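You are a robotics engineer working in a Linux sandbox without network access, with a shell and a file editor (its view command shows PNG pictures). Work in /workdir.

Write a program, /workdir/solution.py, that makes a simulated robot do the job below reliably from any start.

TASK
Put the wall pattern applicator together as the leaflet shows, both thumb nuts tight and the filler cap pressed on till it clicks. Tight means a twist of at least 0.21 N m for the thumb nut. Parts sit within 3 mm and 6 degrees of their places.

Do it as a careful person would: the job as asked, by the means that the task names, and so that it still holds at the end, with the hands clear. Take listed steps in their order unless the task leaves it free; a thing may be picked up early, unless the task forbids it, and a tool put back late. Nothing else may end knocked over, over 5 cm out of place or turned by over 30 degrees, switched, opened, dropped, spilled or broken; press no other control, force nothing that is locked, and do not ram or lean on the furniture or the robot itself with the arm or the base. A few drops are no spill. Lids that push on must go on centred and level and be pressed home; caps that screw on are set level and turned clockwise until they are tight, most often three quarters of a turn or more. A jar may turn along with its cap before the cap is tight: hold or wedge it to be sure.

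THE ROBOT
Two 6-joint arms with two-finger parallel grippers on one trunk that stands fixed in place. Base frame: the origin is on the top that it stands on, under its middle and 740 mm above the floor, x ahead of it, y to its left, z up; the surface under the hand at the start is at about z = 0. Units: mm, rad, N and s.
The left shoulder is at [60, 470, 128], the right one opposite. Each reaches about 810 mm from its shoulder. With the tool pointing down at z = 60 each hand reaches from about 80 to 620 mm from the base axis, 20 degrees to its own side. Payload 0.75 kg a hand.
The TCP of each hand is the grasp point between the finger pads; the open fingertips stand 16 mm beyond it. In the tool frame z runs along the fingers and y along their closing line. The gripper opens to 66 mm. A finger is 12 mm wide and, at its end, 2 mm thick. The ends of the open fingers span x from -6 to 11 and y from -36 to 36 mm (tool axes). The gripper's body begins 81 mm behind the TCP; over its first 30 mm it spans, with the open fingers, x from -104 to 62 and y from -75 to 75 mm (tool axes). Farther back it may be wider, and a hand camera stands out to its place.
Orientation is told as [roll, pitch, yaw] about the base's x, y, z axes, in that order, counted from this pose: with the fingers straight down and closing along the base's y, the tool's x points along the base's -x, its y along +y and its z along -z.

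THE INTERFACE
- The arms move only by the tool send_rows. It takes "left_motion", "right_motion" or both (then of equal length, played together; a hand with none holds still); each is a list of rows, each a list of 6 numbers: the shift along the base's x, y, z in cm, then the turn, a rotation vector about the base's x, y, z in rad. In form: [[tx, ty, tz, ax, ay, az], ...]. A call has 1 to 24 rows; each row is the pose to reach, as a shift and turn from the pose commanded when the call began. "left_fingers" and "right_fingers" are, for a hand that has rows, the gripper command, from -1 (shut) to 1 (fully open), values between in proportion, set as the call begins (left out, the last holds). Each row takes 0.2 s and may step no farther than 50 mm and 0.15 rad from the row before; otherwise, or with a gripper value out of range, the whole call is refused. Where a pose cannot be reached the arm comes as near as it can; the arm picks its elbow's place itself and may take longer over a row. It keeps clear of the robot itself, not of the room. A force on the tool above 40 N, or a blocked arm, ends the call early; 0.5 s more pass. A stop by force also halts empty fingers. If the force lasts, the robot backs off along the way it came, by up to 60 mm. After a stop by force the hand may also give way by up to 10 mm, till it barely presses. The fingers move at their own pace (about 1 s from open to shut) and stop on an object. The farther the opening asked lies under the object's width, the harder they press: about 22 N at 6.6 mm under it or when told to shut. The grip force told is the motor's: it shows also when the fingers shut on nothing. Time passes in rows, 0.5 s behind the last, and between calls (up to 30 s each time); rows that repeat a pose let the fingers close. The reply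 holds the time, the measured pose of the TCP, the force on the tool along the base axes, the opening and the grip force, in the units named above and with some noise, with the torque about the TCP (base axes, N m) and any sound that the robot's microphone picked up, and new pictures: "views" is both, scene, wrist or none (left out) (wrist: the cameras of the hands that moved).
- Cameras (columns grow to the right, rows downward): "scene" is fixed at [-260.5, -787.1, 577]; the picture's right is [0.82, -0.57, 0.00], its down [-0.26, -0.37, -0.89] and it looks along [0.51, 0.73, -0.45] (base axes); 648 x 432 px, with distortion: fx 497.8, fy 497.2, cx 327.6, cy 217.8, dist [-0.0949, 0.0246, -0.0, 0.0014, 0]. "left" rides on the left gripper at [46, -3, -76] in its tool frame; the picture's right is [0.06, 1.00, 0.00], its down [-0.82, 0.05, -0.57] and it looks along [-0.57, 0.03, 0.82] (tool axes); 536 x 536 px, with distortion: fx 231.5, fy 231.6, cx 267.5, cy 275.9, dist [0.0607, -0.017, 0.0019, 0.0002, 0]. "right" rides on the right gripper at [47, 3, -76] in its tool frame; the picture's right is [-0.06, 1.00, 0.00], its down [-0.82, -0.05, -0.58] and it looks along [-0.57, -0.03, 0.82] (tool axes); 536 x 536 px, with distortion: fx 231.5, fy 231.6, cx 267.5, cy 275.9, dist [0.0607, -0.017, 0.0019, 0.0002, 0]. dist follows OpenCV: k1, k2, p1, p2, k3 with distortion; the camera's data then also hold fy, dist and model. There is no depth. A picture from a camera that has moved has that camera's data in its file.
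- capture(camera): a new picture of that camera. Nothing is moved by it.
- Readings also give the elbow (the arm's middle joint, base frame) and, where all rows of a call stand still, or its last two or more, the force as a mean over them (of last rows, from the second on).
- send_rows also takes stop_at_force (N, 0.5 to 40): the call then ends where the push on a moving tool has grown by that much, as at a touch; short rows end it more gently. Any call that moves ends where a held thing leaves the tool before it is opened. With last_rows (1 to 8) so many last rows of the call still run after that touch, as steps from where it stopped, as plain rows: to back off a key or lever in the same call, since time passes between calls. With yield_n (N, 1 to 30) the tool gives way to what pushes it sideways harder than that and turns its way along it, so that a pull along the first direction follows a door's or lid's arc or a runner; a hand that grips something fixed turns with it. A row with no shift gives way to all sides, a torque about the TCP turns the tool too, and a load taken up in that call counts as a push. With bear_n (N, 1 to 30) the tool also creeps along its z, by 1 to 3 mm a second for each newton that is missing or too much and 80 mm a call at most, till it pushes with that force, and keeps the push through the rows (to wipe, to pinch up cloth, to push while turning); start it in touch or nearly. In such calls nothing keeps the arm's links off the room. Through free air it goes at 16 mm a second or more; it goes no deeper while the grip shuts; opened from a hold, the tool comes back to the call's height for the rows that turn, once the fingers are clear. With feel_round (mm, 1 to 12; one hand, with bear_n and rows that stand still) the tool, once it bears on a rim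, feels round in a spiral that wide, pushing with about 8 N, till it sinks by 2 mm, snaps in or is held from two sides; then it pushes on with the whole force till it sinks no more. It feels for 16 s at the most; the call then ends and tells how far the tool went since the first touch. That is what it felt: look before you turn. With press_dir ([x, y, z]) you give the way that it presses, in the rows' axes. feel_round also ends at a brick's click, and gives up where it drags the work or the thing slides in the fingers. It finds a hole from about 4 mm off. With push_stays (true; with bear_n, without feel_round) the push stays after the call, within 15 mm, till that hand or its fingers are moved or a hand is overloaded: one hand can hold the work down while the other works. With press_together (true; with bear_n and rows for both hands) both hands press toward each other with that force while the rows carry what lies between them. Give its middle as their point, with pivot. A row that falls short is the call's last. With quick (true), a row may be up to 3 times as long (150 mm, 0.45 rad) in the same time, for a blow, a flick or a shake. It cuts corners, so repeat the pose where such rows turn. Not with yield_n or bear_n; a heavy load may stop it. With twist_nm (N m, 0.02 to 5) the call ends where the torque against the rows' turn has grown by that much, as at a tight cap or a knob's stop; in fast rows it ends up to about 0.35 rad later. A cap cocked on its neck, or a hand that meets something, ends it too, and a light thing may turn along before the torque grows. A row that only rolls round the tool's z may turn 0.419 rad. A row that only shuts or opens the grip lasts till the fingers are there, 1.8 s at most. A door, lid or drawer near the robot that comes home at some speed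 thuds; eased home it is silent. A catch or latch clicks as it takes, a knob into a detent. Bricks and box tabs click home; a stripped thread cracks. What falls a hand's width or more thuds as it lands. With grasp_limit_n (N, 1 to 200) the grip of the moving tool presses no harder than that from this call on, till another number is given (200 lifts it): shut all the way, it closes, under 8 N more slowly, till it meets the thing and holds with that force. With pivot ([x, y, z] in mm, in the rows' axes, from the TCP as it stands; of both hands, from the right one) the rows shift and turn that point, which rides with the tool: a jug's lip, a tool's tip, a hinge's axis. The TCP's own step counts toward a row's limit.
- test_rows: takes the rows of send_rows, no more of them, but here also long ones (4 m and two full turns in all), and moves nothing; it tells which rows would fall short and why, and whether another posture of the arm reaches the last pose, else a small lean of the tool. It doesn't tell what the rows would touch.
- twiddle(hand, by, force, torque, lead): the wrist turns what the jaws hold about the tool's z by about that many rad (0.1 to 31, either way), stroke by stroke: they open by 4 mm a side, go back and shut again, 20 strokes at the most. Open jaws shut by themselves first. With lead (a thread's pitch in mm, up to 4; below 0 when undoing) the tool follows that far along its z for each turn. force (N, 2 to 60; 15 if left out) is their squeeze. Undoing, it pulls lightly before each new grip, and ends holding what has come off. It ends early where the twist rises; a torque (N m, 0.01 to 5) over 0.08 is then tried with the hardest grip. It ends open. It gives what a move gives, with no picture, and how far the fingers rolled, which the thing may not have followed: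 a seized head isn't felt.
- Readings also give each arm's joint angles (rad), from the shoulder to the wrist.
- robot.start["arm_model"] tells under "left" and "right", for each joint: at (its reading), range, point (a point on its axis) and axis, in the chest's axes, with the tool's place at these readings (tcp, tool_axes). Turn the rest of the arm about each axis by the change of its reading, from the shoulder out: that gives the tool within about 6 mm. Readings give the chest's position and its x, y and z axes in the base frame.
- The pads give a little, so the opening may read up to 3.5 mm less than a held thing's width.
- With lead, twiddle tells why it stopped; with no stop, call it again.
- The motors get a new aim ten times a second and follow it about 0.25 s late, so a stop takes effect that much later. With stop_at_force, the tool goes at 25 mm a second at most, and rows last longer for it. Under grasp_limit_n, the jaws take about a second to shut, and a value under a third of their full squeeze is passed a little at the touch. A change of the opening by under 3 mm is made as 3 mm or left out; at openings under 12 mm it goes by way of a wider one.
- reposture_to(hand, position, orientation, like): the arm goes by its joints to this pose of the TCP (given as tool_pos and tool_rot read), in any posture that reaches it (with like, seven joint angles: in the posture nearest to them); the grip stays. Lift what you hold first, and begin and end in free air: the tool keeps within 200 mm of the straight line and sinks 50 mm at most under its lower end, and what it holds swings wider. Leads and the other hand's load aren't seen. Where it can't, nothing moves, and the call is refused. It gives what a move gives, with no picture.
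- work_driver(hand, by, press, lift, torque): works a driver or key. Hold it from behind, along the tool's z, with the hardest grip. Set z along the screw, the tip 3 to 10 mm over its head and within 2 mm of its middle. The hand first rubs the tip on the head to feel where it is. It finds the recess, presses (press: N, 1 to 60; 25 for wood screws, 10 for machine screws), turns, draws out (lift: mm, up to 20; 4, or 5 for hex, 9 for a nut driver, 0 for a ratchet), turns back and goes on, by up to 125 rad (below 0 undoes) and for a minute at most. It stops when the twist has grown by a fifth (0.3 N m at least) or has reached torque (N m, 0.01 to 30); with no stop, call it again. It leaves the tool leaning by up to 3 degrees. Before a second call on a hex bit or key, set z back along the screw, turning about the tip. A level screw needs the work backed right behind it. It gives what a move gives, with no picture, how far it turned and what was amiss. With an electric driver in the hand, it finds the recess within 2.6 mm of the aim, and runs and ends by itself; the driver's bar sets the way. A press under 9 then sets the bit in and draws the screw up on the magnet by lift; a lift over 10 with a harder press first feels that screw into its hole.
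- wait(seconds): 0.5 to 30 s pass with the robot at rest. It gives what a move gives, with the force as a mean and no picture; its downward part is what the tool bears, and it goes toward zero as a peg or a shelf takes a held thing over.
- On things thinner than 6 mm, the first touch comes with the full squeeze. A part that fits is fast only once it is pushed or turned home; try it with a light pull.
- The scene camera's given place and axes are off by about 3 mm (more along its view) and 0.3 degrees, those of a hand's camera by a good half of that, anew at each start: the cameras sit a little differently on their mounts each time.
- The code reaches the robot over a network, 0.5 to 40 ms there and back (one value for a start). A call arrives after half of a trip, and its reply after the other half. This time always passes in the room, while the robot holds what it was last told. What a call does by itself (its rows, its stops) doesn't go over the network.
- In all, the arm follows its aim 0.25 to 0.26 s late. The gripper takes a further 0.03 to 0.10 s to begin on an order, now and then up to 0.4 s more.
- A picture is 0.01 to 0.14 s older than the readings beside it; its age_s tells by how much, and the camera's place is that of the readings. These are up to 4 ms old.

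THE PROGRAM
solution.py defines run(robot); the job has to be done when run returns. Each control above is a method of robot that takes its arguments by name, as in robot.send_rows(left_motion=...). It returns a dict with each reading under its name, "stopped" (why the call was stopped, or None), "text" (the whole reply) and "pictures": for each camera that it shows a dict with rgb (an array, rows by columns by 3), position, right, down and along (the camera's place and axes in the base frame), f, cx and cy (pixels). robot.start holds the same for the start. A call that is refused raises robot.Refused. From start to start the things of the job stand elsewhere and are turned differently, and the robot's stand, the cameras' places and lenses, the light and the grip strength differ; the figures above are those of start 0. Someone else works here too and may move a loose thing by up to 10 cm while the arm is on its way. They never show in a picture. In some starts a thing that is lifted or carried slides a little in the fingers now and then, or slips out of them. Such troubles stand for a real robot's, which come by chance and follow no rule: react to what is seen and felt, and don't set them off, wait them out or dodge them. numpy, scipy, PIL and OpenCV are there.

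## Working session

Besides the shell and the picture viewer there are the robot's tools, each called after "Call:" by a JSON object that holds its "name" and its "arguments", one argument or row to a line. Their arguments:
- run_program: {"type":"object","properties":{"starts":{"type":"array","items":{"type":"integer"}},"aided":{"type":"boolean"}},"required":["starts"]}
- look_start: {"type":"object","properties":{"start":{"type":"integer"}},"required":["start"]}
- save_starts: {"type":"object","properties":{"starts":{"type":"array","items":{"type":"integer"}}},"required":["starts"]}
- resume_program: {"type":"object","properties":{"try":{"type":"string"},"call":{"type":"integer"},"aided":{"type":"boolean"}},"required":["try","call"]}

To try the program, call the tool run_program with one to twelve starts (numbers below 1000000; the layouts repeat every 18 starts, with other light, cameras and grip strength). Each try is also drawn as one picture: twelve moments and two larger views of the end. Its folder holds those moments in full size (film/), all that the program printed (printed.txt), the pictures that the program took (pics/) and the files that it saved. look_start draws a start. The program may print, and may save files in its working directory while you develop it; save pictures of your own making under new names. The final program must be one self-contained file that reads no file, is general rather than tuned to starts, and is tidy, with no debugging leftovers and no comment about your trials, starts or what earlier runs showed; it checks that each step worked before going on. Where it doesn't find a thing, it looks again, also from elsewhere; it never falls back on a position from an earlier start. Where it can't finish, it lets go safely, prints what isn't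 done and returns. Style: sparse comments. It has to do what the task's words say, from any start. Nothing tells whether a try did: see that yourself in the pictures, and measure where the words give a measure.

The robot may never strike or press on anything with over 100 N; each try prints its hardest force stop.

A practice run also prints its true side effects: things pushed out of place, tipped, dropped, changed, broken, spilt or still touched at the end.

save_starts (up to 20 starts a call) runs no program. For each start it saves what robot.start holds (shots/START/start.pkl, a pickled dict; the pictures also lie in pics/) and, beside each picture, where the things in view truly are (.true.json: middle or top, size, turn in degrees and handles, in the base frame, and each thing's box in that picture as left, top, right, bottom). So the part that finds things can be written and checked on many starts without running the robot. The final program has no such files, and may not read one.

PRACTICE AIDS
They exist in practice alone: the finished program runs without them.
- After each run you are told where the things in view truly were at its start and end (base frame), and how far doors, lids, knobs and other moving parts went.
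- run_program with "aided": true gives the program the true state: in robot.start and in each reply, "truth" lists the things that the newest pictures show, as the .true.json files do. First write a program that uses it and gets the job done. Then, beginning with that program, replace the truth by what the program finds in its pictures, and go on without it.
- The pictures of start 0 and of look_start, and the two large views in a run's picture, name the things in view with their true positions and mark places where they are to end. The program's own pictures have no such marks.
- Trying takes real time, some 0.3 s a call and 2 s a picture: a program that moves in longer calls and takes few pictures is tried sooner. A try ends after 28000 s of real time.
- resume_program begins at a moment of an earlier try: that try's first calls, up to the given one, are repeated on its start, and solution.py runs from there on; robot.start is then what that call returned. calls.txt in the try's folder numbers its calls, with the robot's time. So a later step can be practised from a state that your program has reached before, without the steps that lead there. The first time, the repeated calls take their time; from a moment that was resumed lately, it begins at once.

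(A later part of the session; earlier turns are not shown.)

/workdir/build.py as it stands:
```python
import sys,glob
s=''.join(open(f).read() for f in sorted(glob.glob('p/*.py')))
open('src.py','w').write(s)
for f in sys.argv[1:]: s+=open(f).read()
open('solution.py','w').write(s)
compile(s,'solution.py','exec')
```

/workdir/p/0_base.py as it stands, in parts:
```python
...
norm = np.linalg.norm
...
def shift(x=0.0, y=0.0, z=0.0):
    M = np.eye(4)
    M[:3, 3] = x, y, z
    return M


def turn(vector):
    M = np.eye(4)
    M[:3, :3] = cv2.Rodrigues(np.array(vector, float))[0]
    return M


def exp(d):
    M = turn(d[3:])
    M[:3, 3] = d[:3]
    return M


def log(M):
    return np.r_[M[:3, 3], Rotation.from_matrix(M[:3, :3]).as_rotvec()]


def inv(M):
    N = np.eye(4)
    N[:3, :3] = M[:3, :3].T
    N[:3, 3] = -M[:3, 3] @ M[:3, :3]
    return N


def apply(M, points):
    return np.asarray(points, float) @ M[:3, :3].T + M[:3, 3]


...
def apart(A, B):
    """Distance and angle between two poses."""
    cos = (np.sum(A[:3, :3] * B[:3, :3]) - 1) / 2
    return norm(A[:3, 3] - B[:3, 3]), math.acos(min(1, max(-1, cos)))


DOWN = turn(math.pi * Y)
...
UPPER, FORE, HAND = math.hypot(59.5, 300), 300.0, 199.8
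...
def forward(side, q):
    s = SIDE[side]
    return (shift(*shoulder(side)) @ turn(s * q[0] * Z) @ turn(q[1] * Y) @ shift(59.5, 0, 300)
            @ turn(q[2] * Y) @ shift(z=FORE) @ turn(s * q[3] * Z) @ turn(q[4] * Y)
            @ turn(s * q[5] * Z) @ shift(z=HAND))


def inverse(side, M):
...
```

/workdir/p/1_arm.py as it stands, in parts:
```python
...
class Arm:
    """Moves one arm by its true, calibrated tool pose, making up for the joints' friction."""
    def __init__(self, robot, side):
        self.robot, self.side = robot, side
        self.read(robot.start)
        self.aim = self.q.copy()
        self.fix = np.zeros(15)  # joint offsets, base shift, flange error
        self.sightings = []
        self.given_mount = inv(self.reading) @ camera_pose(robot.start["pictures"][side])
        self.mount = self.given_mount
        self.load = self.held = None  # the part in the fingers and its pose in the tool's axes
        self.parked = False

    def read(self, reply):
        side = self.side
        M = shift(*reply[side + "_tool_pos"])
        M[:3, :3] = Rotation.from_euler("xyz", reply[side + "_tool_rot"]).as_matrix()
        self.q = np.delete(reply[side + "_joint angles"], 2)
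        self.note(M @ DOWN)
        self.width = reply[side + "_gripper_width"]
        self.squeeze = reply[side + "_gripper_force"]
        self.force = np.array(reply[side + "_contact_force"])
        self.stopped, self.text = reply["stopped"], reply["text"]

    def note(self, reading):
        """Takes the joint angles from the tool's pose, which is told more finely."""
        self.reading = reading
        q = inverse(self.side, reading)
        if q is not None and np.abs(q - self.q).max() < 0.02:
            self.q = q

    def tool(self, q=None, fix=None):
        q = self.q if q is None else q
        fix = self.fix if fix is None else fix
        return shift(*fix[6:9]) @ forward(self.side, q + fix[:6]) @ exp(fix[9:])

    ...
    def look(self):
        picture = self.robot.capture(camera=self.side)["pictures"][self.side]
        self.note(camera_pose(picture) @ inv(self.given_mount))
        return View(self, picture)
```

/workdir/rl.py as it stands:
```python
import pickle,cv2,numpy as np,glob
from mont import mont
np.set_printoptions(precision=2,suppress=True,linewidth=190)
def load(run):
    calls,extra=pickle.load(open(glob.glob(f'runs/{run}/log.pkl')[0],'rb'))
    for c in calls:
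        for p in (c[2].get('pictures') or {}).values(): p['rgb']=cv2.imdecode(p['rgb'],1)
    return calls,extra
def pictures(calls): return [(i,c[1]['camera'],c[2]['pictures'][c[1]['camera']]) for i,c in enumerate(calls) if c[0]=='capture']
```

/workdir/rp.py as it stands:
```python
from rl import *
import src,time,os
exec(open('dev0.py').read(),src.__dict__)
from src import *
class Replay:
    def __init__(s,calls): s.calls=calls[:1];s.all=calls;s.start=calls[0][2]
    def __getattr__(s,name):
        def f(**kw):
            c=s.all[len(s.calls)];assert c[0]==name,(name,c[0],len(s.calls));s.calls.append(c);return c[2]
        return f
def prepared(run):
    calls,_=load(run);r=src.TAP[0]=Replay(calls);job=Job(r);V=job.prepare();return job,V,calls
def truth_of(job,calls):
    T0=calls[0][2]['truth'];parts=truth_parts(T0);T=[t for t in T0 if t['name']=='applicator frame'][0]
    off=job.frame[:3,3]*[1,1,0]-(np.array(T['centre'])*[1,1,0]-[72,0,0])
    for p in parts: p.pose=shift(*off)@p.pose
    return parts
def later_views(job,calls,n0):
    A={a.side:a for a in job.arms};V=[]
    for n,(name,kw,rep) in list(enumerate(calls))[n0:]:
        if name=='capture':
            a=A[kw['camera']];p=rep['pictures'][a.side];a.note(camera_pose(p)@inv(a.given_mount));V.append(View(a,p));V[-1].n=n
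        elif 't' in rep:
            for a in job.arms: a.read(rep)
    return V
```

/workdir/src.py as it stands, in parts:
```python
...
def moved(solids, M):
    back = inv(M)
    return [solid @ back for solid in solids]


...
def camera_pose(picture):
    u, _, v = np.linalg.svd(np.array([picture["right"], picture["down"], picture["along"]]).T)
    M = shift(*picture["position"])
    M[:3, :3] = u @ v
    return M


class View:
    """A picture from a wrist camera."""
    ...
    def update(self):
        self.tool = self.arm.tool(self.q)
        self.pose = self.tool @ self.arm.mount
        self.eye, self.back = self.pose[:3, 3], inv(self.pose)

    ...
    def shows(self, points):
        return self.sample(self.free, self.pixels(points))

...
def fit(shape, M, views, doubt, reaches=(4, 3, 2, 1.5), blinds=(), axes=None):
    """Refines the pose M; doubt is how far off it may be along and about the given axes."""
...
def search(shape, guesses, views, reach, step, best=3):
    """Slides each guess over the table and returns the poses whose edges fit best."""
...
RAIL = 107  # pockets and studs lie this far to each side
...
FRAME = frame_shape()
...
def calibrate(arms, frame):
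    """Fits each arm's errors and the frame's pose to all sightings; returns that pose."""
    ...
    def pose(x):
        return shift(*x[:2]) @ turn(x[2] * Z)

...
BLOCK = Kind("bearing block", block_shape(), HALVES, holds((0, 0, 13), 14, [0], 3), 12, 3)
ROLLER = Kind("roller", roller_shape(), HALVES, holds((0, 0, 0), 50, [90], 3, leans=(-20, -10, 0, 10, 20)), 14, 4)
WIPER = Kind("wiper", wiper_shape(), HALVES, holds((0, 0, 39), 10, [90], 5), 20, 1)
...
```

View /workdir/v/a.png

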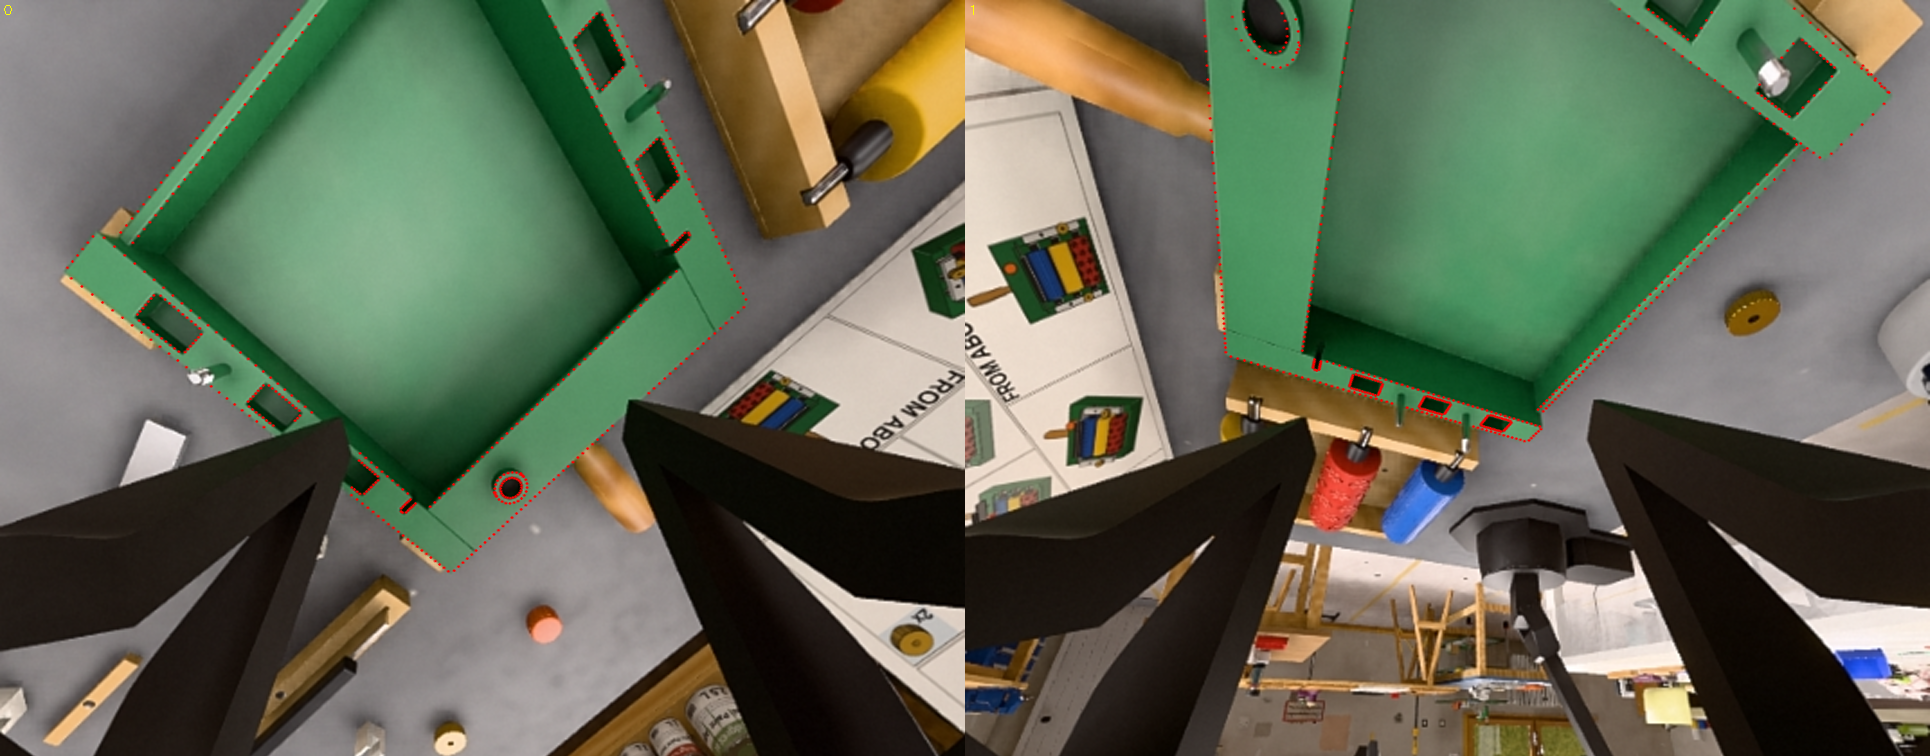

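```bash
cd /workdir && cat > t3.py <<'E'
from rp import *
S,mount,fix,F=pickle.load(open('sight_014_start0.pkl','rb'))
for q,l,w in S:
    T=shift(*-fix[6:9])@F@inv(l)@inv(mount)@inv(exp(fix[9:]));qt=inverse('right',T);R=forward('right',q+fix[:6])
    wr=lambda M:apply(turn(-q[0]*Z),apply(M,[0,0,-HAND]))
    if norm(w[3])>500: print(q.round(2),None if qt is None else ((qt-q-fix[:6])*1e3).round(1),'wrist',wr(T)-wr(R),'rot',log(turn(-q[0]*Z)@T@inv(R)@turn(q[0]*Z))[3:]*1e3)
E
python3 t3.py
```

```text
[ 1.1   0.52  0.66 -0.    1.63  0.  ] [-305.5   57.4   48.2  537.4  135.2 -328.9] wrist [   0.57 -151.5   -41.99] rot [453.24  96.51 219.94]
[ 1.3   0.67  0.69 -0.35  1.51  1.12] [ -587.   -203.8   749.6  1521.3  -204.  -1252.7] wrist [-133.91 -261.9  -118.05] rot [1035.15 -528.46  547.99]
[1.06 0.18 1.5  0.1  0.85 0.32] [-277.9  137.   -89.5  680.9  243.8 -630. ] wrist [  19.26 -122.77  -32.36] rot [398.85   6.3  257.43]
[ 0.87  0.7   0.61  0.46  1.55 -1.08] [ 108.2 -431.5  770.5 -306.2 -642.9  137.7] wrist [-95.41  46.75 -17.67] rot [-207.53 -264.81 -204.5 ]
[ 1.1   0.51  0.94  0.07  1.32 -2.58] [  -5.  -329.   678.   -64.5 -749.7   85.4] wrist [-91.78  -2.57 -52.13] rot [ -14.76 -400.78  -70.63]
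[ 1.4   0.19  1.1  -0.    1.86 -0.01] None wrist [201.8  -47.4   71.64] rot [191.86  15.93  56.83]
[ 0.96  0.04  1.35  0.    1.32 -0.  ] None wrist [ 179.26 -161.15    1.3 ] rot [560.54 168.16 307.64]
[ 1.26  0.29  1.39 -0.35  1.28  1.22] None wrist [  37.28 -346.67  -94.58] rot [1125.76 -526.13  522.58]
[ 1.   -0.08  1.93  0.12  0.68  0.29] [ -254.9   733.1 -1254.9   624.1   744.1  -327.7] wrist [ 181.6  -130.55   52.38] rot [441.47  22.9  284.46]
[ 0.83  0.33  1.32  0.45  1.31 -1.17] [ 378.7  116.4 -383.4 -489.2  -80.4  583.2] wrist [ -8.98 177.31  60.  ] rot [-238.77 -296.95 -210.57]
[ 1.18  0.59  0.87 -0.11  1.67 -1.61] [ 278.4 -149.8  399.9 -454.3 -467.7  599.7] wrist [-55.82 131.69 -44.62] rot [-309.3  -453.54 -102.3 ]
[ 1.06  0.1   1.68  0.07  0.98 -2.58] [ 192.5 -153.7  386.6 -369.4 -562.4  525.3] wrist [-74.84  60.08 -55.18] rot [  -7.8  -365.37  -64.78]
```

```bash
cd /workdir && sed -i 's/@F@inv(l)@/@F@l@/; s/norm(w\[3\])>500/True/' t3.py && python3 t3.py
```

```text
[ 1.1   0.52  0.66 -0.    1.63  0.  ] [  2.4 -11.7  21.7  -2.2 -14.    1.9] wrist [-1.61  1.13 -0.45] rot [-1.75 -4.04  0.49]
[ 1.3   0.67  0.69 -0.35  1.51  1.12] [ 0.7 -5.6 11.3 -1.3 -7.3  2.2] wrist [-0.78  0.37 -0.36] rot [-1.3  -1.93  1.3 ]
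[0.98 0.88 0.25 0.23 1.74 1.73] [   3.8 -101.3  209.6   -7.4 -101.5  -11.7] wrist [-3.78  2.04 -3.58] rot [-2.94  6.36 -4.09]
[1.06 0.18 1.5  0.1  0.85 0.32] [ 1.  -3.8  7.4 -1.1 -6.7 -0.2] wrist [-1.22  0.39 -0.63] rot [-1.16 -3.12  0.87]
[ 0.87  0.7   0.61  0.46  1.55 -1.08] [  1.9   9.3 -17.6  -3.3   3.5   8.4] wrist [1.1  1.03 0.18] rot [-1.65 -1.73 -5.04]
[ 1.23  0.6   0.81 -0.16  1.4  -1.57] [  0.1  -7.5  15.5  -0.6 -10.8   1.4] wrist [-1.24  0.06 -0.75] rot [-0.51 -2.83  0.91]
[ 1.1   0.51  0.94  0.07  1.32 -2.58] [ 2.9  3.4 -7.5 -4.1  5.5  2.8] wrist [0.65 1.43 0.51] rot [-3.14  1.56 -0.14]
[ 1.4  -0.4   1.72 -0.    1.81 -0.  ] [ 2.2 -1.1 -4.   1.9  8.1  2.5] wrist [-0.71  0.52  1.42] rot [ 1.81  2.85 -0.21]
[ 1.4   0.19  1.1  -0.    1.86 -0.01] [ 2.  -1.   0.1 -0.4  2.6  1.4] wrist [-0.35  0.82  0.37] rot [-0.43  1.67  0.36]
[ 0.96  0.04  1.35  0.    1.32 -0.  ] [ 4.7 -4.   6.1 -4.6 -4.7  4. ] wrist [-1.11  1.72 -0.32] rot [-3.06 -2.79  0.5 ]
[ 0.7   0.19  1.07 -0.    1.87  0.  ] [  8.    5.2 -14.5  -7.8  10.7   3.5] wrist [0.6  3.23 2.03] rot [-7.39  1.16  1.57]
[1.03 0.55 1.19 0.07 1.36 1.06] [  4.    8.8 -15.   -8.6  13.4   5.4] wrist [ 2.26  2.04 -0.04] rot [-8.46  7.31  0.38]
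[1.14 0.53 1.26 0.04 1.36 1.18] [ 0.6  4.  -7.2 -2.   6.7  1.5] wrist [1.12 0.28 0.14] rot [-2.09  3.42 -0.51]
[1.12 0.49 1.31 0.08 1.33 1.16] [  2.9  14.7 -24.1  -7.5  24.5   6.2] wrist [ 4.08  1.46 -0.13] rot [-7.48 15.14 -0.86]
[1.12 0.49 1.32 0.08 1.32 1.15] [  2.5  15.4 -27.   -6.5  29.2   6.1] wrist [4.42 1.24 0.34] rot [-6.43 17.71 -1.1 ]
[1.11 0.5  1.28 0.08 1.35 1.15] [  5.3  12.9 -19.6 -11.1  20.5   9. ] wrist [ 3.4   2.62 -0.6 ] rot [-11.15  13.94  -0.71]
[1.02 0.34 0.98 0.08 1.63 0.01] [ 0.  -3.8  5.5 -0.3 -3.7 -1. ] wrist [-0.88 -0.    0.11] rot [-0.37 -2.07  0.82]
[ 1.26  0.29  1.39 -0.35  1.28  1.22] [-0.3 -1.1  3.6 -1.1 -3.6  0.4] wrist [-0.38 -0.16 -0.59] rot [-0.91 -0.94  0.75]
[0.91 0.56 0.93 0.21 1.65 1.67] [ 3.8  0.5 -3.2 -4.4  1.9  4.7] wrist [0.03 1.96 0.68] rot [-4.48 -0.1  -0.83]
[ 1.   -0.08  1.93  0.12  0.68  0.29] [-0.7 -0.6  1.9  2.1 -2.7 -3.7] wrist [-0.29 -0.22 -0.37] rot [-0.05 -1.49  1.66]
[ 0.83  0.33  1.32  0.45  1.31 -1.17] [ 1.7 -2.6  0.7 -3.5 -0.3  3.4] wrist [-0.65  0.77  0.97] rot [-2.98 -0.9  -1.26]
[ 1.18  0.59  0.87 -0.11  1.67 -1.61] [-2.8  3.7 -8.   3.   6.3 -3.6] wrist [ 0.67 -1.44  0.47] rot [3.15 2.51 0.1 ]
[ 1.06  0.1   1.68  0.07  0.98 -2.58] [ 0.2  0.6 -3.3 -1.1  4.3  0.3] wrist [0.35 0.08 0.74] rot [-1.01  1.62  0.28]
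```

```bash
cd /workdir && cat > t3.py <<'E'
from rp import *
for run in ['011_start0','014_start9','011_start3']:
  job,V,calls=prepared(run);F=job.frame;print(run)
  for a in job.arms:
    for q,l,w in a.sightings:
        d=log(l@inv(a.tool(q)@a.mount)@F)
        v=[v for v in V if v.q is q][0]
        n=[n for n,c in enumerate(calls) if c[0]=='capture' and list(c[2]['pictures'].values())[0]['rgb'] is v.rgb][0];p=calls[n][2]['pictures'][a.side]
        b=Arm(job.robot,a.side);b.read(calls[n-1][2]);e=apart(b.reading,camera_pose(p)@inv(b.given_mount))
        print(a.side,q.round(2),d*[1,1,1,1e3,1e3,1e3],norm(w@d).round(1),'moved %.1f'%e[0],'fk %.1f'%apart(forward(a.side,q),camera_pose(p)@inv(b.given_mount))[0],p['age_s'])
E
python3 t3.py
```

```text
011_start0
left [ 0.92  0.16  1.16  0.01  1.67 -0.01] [ 0.    0.23 -0.08  0.85 -3.67 -0.04] 1.5 moved 0.4 fk 0.0 0.022
left [ 0.64  0.16  1.47  0.39  1.38 -1.25] [ 0.06  0.18  0.6   0.51  2.21 -0.02] 2.5 moved 0.5 fk 0.0 0.023
left [ 1.08  0.44  1.03 -0.19  1.7  -1.61] [-0.12 -0.19 -0.04  0.61 -2.57 -0.1 ] 1.7 moved 0.7 fk 0.0 0.02
left [ 0.94 -0.3   2.06 -0.06  0.78 -0.29] [ 0.15 -0.13 -0.3  -0.58 -0.64  0.55] 1.3 moved 0.4 fk 0.0 0.038
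left [ 1.2   0.15  1.48 -0.42  1.37  1.25] [ 0.18 -0.03 -0.46  1.18 -2.    0.05] 2.3 moved 0.2 fk 0.0 0.052
left [0.77 0.42 1.05 0.14 1.69 1.65] [-0.01 -0.08  0.1  -0.89  0.55 -0.27] 0.6 moved 0.3 fk 0.0 0.04
left [ 0.94 -0.06  1.77 -0.06  1.09  2.65] [ 0.16  0.09  0.11  0.55 -2.36  0.16] 1.2 moved 0.7 fk 0.0 0.033
right [ 1.1   0.52  0.66  0.    1.62 -0.  ] [-0.27  0.19 -0.14  1.94 -2.5   1.4 ] 2.1 moved 1.6 fk 0.0 0.02
right [ 1.3   0.67  0.69 -0.34  1.52  1.12] [ 0.25  0.52 -0.08  0.19  0.22  0.42] 2.0 moved 0.3 fk 0.0 0.024
right [0.97 0.88 0.24 0.23 1.75 1.72] [-0.93 -1.41  1.06  2.75 -3.83 -0.1 ] 7.9 moved 0.7 fk 0.0 0.035
right [1.07 0.2  1.47 0.1  0.87 0.33] [-0.18  0.19 -0.65  0.88 -0.1   1.27] 2.5 moved 1.2 fk 0.0 0.049
right [ 0.87  0.71  0.59  0.46  1.56 -1.05] [ 1.46  1.9   0.13 -0.17 -2.   -3.52] 8.5 moved 2.1 fk 2.1 0.025
right [ 1.23  0.86  0.29 -0.14  1.72 -1.63] [-0.31 -0.43 -0.64  7.27 -0.55 -1.22] 4.3 moved 2.4 fk 2.4 0.043
right [ 1.11  0.52  0.93  0.07  1.33 -2.57] [ 0.38 -0.46  0.16 -2.13  2.72  1.84] 3.6 moved 2.2 fk 0.0 0.035
014_start9
left [ 1.15  0.47  0.71  0.01  1.7  -0.01] [ 0.11 -0.   -0.07  0.56 -1.99 -0.46] 1.0 moved 0.4 fk 0.0 0.021
left [ 0.93  0.57  0.84  0.38  1.55 -1.1 ] [ 0.01  0.4   0.54  2.27  0.67 -0.42] 2.4 moved 0.3 fk 0.0 0.023
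left [ 1.29  0.73  0.53 -0.19  1.72 -1.63] [-0.1  -0.1  -0.28  0.3  -1.62 -0.01] 1.4 moved 0.4 fk 0.0 0.035
left [ 1.16  0.05  1.69 -0.05  0.8  -0.29] [ 0.13 -0.   -0.04 -0.52 -0.19  0.59] 0.9 moved 0.5 fk 0.0 0.036
left [ 1.38  0.59  0.81 -0.4   1.58  1.13] [ 0.32  0.12 -0.2   0.33 -2.71  0.76] 2.0 moved 0.3 fk 0.0 0.015
left [1.02 0.66 0.66 0.18 1.67 1.67] [-0.01 -0.3   0.09 -0.4   0.14 -0.3 ] 1.1 moved 0.6 fk 0.0 0.031
left [ 1.17  0.32  1.26 -0.04  1.22  2.67] [ 0.04 -0.02 -0.18 -2.06 -5.83 -0.85] 1.7 moved 0.5 fk 0.0 0.031
right [ 1.05  0.16  1.15 -0.    1.67 -0.01] [ 0.15  0.22 -0.1   2.04 -2.43  0.29] 1.1 moved 1.1 fk 0.0 0.037
right [ 1.32  0.12  1.51 -0.39  1.34  1.23] [-0.14 -0.23 -0.28 -0.14  0.68 -0.14] 1.4 moved 0.4 fk 0.0 0.019
right [0.9  0.41 1.05 0.17 1.67 1.62] [ 0.01  0.04 -0.01  1.18  2.56 -0.07] 1.4 moved 0.6 fk 0.0 0.034
right [ 1.   -0.33  2.08  0.09  0.76  0.25] [-0.02  0.13 -0.07  1.21 -0.62  0.99] 1.1 moved 1.1 fk 0.0 0.034
right [ 0.76  0.16  1.48  0.42  1.35 -1.25] [ 0.17  0.02  0.14 -1.74 -0.44  0.08] 1.4 moved 1.8 fk 0.0 0.029
right [ 1.19  0.43  1.02 -0.13  1.68 -1.64] [-0.19  0.05  0.22  4.8  -0.13 -0.59] 2.3 moved 1.8 fk 0.0 0.028
right [ 1.05 -0.07  1.76  0.05  1.08 -2.63] [ 0.11 -0.1   0.05 -3.03 -2.34 -0.19] 1.9 moved 1.9 fk 0.0 0.038
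011_start3
left [ 1.05  0.1   1.22  0.    1.66 -0.  ] [ 0.17  0.22 -0.01 -0.77  0.36  0.36] 1.1 moved 0.6 fk 0.0 0.04
left [ 0.75  0.11  1.53  0.41  1.36 -1.26] [-0.08  0.33 -0.22 -0.17  0.81  0.23] 1.5 moved 0.3 fk 0.0 0.023
left [ 1.21  0.39  1.1  -0.15  1.67 -1.66] [-0.35 -0.32  0.26 -1.88  4.26  0.19] 2.6 moved 0.4 fk 0.0 0.015
left [ 1.08 -0.35  2.1  -0.05  0.78 -0.34] [-0.03 -0.08  0.06 -0.56 -1.07  0.05] 0.7 moved 0.3 fk 0.0 0.031
left [ 1.35  0.11  1.54 -0.4   1.36  1.22] [-0.01 -0.29  0.18  0.57  1.59  0.18] 1.7 moved 0.3 fk 0.0 0.04
left [0.9  0.37 1.13 0.16 1.66 1.57] [-0.21 -0.03 -0.04 -0.93  2.41 -0.37] 1.3 moved 0.3 fk 0.0 0.045
left [ 1.06 -0.11  1.8  -0.03  1.09  2.59] [ 0.11 -0.04 -0.26 -0.53 -1.39 -0.57] 1.3 moved 0.3 fk 0.0 0.031
right [ 1.17  0.52  0.64  0.01  1.74 -0.  ] [ 0.17 -0.11 -0.19  1.84  0.01 -0.56] 1.5 moved 1.3 fk 0.0 0.039
right [ 1.41  0.61  0.79 -0.42  1.58  1.03] [ 0.13  0.24  0.38 -1.01  3.5   0.45] 3.2 moved 0.7 fk 0.0 0.031
right [1.05 0.74 0.52 0.15 1.74 1.59] [ 0.02 -0.03  0.04 -0.03  2.74 -0.33] 1.5 moved 0.8 fk 0.0 0.04
right [1.15 0.09 1.65 0.03 0.83 0.2 ] [-0.3  -0.14 -0.29  0.21 -1.8   0.62] 2.0 moved 1.1 fk 0.0 0.035
right [ 0.95  0.69  0.64  0.38  1.65 -1.15] [-0.06 -0.37 -0.4   1.68  1.69 -0.3 ] 2.6 moved 1.7 fk 0.0 0.041
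right [ 1.3   0.86  0.3  -0.2   1.85 -1.77] [-1.83  0.43  0.17 -0.    4.86 -0.12] 5.9 moved 2.2 fk 2.2 0.03
right [ 1.18  0.37  1.2   0.    1.25 -2.69] [ 0.51  0.3   0.17 -0.68 -0.55  0.34] 2.2 moved 2.0 fk 0.0 0.023
```

```bash
cd /workdir && python3 - <<'E'
s=open('p/1_arm.py').read()
s=s.replace('''        picture = self.robot.capture(camera=self.side)["pictures"][self.side]
        self.note(camera_pose(picture) @ inv(self.given_mount))
        return View(self, picture)''','''        return View(self, self.robot.capture(camera=self.side)["pictures"][self.side])''')
s=s.replace('''        self.q = np.delete(reply[side + "_joint angles"], 2)
        self.note(M @ DOWN)
''','''        self.reading = M @ DOWN
        self.q = np.delete(reply[side + "_joint angles"], 2)
        finer = inverse(side, self.reading)
        if finer is not None and np.abs(finer - self.q).max() < 0.01:
            self.q = finer
''')
a=s.index('    def note(');b=s.index('    def tool(')
s=s[:a]+s[b:]
s=s.replace('''        self.given_mount = inv(self.reading) @ camera_pose(robot.start["pictures"][side])
        self.mount = self.given_mount
''','''        self.mount = inv(self.reading) @ camera_pose(robot.start["pictures"][side])
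''')
open('p/1_arm.py','w').write(s)
s=open('rp.py').read()
s=s.replace("a.note(camera_pose(p)@inv(a.given_mount));","")
open('rp.py','w').write(s)
E
python3 build.py; cat > t3.py <<'E'
from rp import *
for run in ['014_start0','014_start9','011_start3']:
  job,V,calls=prepared(run);F=job.frame;print(run)
  for a in job.arms:
    D=np.array([log(l@inv(a.tool(q)@a.mount)@F)*[1,1,1,1e3,1e3,1e3] for q,l,w in a.sightings]);print(a.side,np.abs(D).max(0),(a.fix*np.r_[[1e3]*6,[1]*6,[1e3]*3]).round(1),a.mount[:3,3])
  for p in truth_of(job,calls):
        if p.kind in (ROLLER,WIPER): continue
        vs=[v for v in V if v.shows(apply(p.pose,p.shape.cloud)).mean()>.95 and norm(v.eye-p.pose[:3,3])<480]
        if len(vs)<3: continue
        M=search(p.shape,[p.pose],vs,8,1,1)[0];f=fit(p.shape,M,vs,[5,5,5,.002,.002,.1])
        print('   ',p.name,len(vs),round(f.score,2),p.pose[:3,3],f.pose[:3,3]-p.pose[:3,3])
  if run[:3]=='014':
    W=later_views(job,calls,len(job.robot.calls))[-7:]
    f=fit(FRAME,F,W,[3,3,3,.01,.01,.01]);print('frame',log(inv(F)@f.pose),f.score)
    for x in 52,-52:
        G=f.pose@shift(x,-RAIL,44);g=fit(BLOCK.shape,G,W,[1,1,3,.03,.03,.03],blinds=moved(FRAME.solids,f.pose));print('block',log(inv(G)@g.pose),g.score)
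E
python3 t3.py
```

```text
014_start0
left [0.33 0.33 0.64 2.04 3.85 0.8 ] [ -6.7  -0.9   2.1  23.4   3.5 -21.5   0.1   0.1   0.7   0.3  -0.1  -0.6  -0.   -1.8   0.1] [ 46.74  -3.02 -77.35]
right [1.75 3.25 2.54 3.68 2.86 2.57] [  9.5  16.7  -6.4 -50.8  24.7 -24.9  -0.1  -0.1   4.5   0.3  -0.5   0.3   0.2  -3.   -0.1] [ 47.32   2.2  -73.93]
    bearing block 5 0.59 [ 547.84 -220.01    0.  ] [ 1.71 -2.65 -2.4 ]
    bearing block 3 0.73 [ 113.84 -192.01    0.  ] [-1.31  2.62  4.  ]
    bearing block 3 0.66 [  60.84 -176.01    0.  ] [-0.97  2.67  3.31]
    bearing block 3 0.63 [ 320.84 -323.01    0.  ] [-1.2  -3.07 -1.44]
    bearing block 11 0.54 [382.84 -98.01   0.  ] [-1.21 -0.52  0.91]
    keeper bar 3 0.73 [ 434.84 -404.01    0.  ] [-0.85 -4.59 -2.28]
    keeper bar 5 0.8 [ 297.84 -158.01    0.  ] [ 0.27 -1.29 -0.05]
    thumb nut 4 0.67 [ 608.84 -181.01    0.  ] [ 2.72 -2.85 -3.49]
    thumb nut 11 0.75 [133.84  60.99   0.  ] [0.08 0.9  0.67]
    filler cap 5 0.7 [582.84 -40.01   0.  ] [ 0.6  -1.43 -0.22]
frame [-0.44  0.16  0.21  0.01  0.01  0.  ] 0.5850316233309909
block [ 0.3   0.46  0.88  0.02 -0.02 -0.01] 0.572827417380661
block [-0.    0.55  3.36  0.04 -0.01 -0.01] 0.5549936788874842
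014_start9
left [0.3  0.14 0.57 2.91 5.67 1.28] [ -0.3   0.    4.6   7.1  10.  -26.2   0.   -0.1   1.4   0.2  -0.   -0.2   0.1  -2.6   0.1] [ 44.98  -3.2  -76.63]
right [0.43 0.31 0.29 5.21 2.62 0.8 ] [  3.    4.5 -10.1 -15.5  44.2   5.9  -0.    0.1  -1.4  -0.   -0.   -0.5  -0.9   1.2   0. ] [ 47.64   2.76 -75.61]
    bearing block 10 0.79 [ 78.16 -38.8    0.  ] [-0.55  1.43  1.17]
    bearing block 3 0.79 [ 324.16 -416.8     0.  ] [-1.06  0.25  0.67]
    bearing block 5 0.68 [ 197.16 -244.8     0.  ] [-1.55 -0.05  0.72]
    bearing block 13 0.78 [125.16 -44.8    0.  ] [-0.48  0.75  0.79]
    bearing block 11 0.8 [ 99.16 -86.8    0.  ] [-0.35  0.82  0.84]
    keeper bar 3 0.91 [  55.16 -261.8     0.  ] [-0.11  1.41  0.57]
    thumb nut 11 0.84 [ 326.16 -259.8     0.  ] [-0.73 -0.82 -0.11]
    filler cap 8 0.81 [ 274.16 -288.8     0.  ] [-0.86 -0.11 -0.52]
frame [ 0.05 -0.62 -0.02  0.   -0.   -0.  ] 0.8503611971104231
block [ 0.68  0.42  0.19  0.01 -0.02 -0.01] 0.8798842257597684
block [-0.22  0.31  0.58  0.01  0.   -0.01] 0.8779840848806366
011_start3
left [0.56 0.32 0.3  1.86 5.1  1.34] [ 8.3 -4.3  2.4 -8.  21.2 47.2 -0.   2.1 -0.1 -0.  -0.  -0.7 -1.5  1.7 -0.2] [ 46.52  -2.05 -74.83]
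right [0.47 0.48 0.78 2.68 4.31 0.94] [ 5.8 -6.   0.  16.8  3.6 84.9  0.  -2.1  0.4  0.2  0.1 -0.5 -1.2 -2.1  0.3] [ 45.68   3.11 -76.81]
    bearing block 12 0.62 [350.04 -95.37   0.  ] [-0.43 -0.29  1.65]
    bearing block 3 0.53 [ 354.04 -303.37    0.  ] [ 4.46 -3.25 -0.28]
    bearing block 9 0.56 [ 322.04 -151.37    0.  ] [ 0.09 -1.5  -0.41]
    keeper bar 7 0.75 [ 255.04 -140.37    0.  ] [-0.75  0.61  0.21]
    thumb nut 6 0.44 [ 334.04 -207.37    0.  ] [ 0.63 -2.37 -1.39]
    thumb nut 5 0.53 [  22.04 -105.37    0.  ] [ 0.21 -0.58 -0.73]
```

```bash
cd /workdir && cat > t3.py <<'E'
from rp import *
job,V,calls=prepared('014_start0');F=job.frame;a=job.arms[1];K=[1,1,1,1e3,1e3,1e3]
a.sightings=[s for s in a.sightings if s[0][2]>.5];F=calibrate(job.arms,F);F=calibrate(job.arms,F)
for q,l,w in a.sightings: print(q,log(l@inv(a.tool(q)@a.mount)@F)*K)
print((a.fix*np.r_[[1e3]*6,[1]*6,[1e3]*3]).round(1))
W=later_views(job,calls,len(job.robot.calls))[-7:]
for v in V: v.update()
for v in W+V[7:14]:
    f=fit(FRAME,F,[v],[15]*3+[.06]*3,(8,6,4,3,2,1.5),axes=F);print(v.q,log(inv(F)@f.pose)*K,round(f.score,2),f.count)
E
python3 t3.py
```

```text
[ 1.1   0.51  0.68 -0.    1.62  0.  ] [-0.47  0.2   0.21  1.27 -1.55  0.01]
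[ 1.3   0.67  0.7  -0.35  1.5   1.12] [ 0.   -0.17 -0.24  0.08  0.03 -1.34]
[1.06 0.18 1.5  0.1  0.85 0.32] [ 0.14  0.08 -0.2   0.59 -0.47  1.34]
[ 0.87  0.7   0.61  0.46  1.55 -1.08] [ 0.32  0.1   0.29 -0.18 -0.19 -1.78]
[ 1.23  0.58  0.83 -0.16  1.39 -1.57] [ 0.07 -0.04 -0.43  2.48 -2.23  0.86]
[ 1.1   0.5   0.95  0.07  1.32 -2.59] [ 0.02 -0.13  0.23 -3.38 -0.47  0.57]
[  6.2   5.9   4.2 -48.8  23.4 -29.   -0.1   1.3   1.9   0.1  -0.1  -0.2  -0.3  -1.6  -0.1]
[1.02 0.33 0.98 0.08 1.63 0.01] [-0.48 -0.39 -0.43 -0.57  1.21 -1.6 ] 0.92 437
[ 1.26  0.29  1.39 -0.34  1.28  1.22] [-1.27 -0.4   0.23 -1.02  1.59  1.74] 0.84 378
[0.91 0.56 0.92 0.21 1.65 1.66] [-1.12 -0.54  0.05  3.47  3.17  0.45] 0.81 316
[ 1.   -0.09  1.93  0.12  0.68  0.29] [-0.73  0.01  0.51  0.88 -0.93 -0.48] 0.82 519
[ 0.82  0.32  1.33  0.45  1.31 -1.17] [-0.85 -0.23 -0.75  0.95  3.17  0.15] 0.81 512
[ 1.18  0.58  0.89 -0.11  1.66 -1.61] [-0.2   0.07 -0.43  2.07 -4.61  0.78] 0.89 306
[ 1.06  0.1   1.68  0.07  0.98 -2.58] [-0.59  0.48 -0.17  1.99  0.09  0.31] 0.89 374
[ 0.17 -0.39  1.72  0.    1.81  0.  ] [0. 0. 0. 0. 0. 0.] 0 0
[ 1.4  -0.4   1.72 -0.    1.81  0.  ] [ 0.79  1.77  0.7   4.1  -2.4  -0.58] 0.95 480
[ 1.4   0.18  1.11  0.    1.86 -0.01] [ 0.01  1.09 -0.02  3.68  0.86 -0.03] 0.99 487
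[ 0.96  0.04  1.36  0.    1.32 -0.  ] [-0.16 -0.25 -0.07  0.21  3.79 -1.05] 0.99 607
[ 0.7   0.18  1.08 -0.    1.87  0.  ] [-0.49 -0.55 -0.26  5.85  3.27 -2.49] 0.97 234
[ 0.35  0.04  1.35  0.    1.32 -0.01] [-1.    0.13  0.    0.04  0.29 -1.61] 1.0 7
[-0.    0.18  1.08 -0.01  1.87 -0.  ] [0. 0. 0. 0. 0. 0.] 0 0
```

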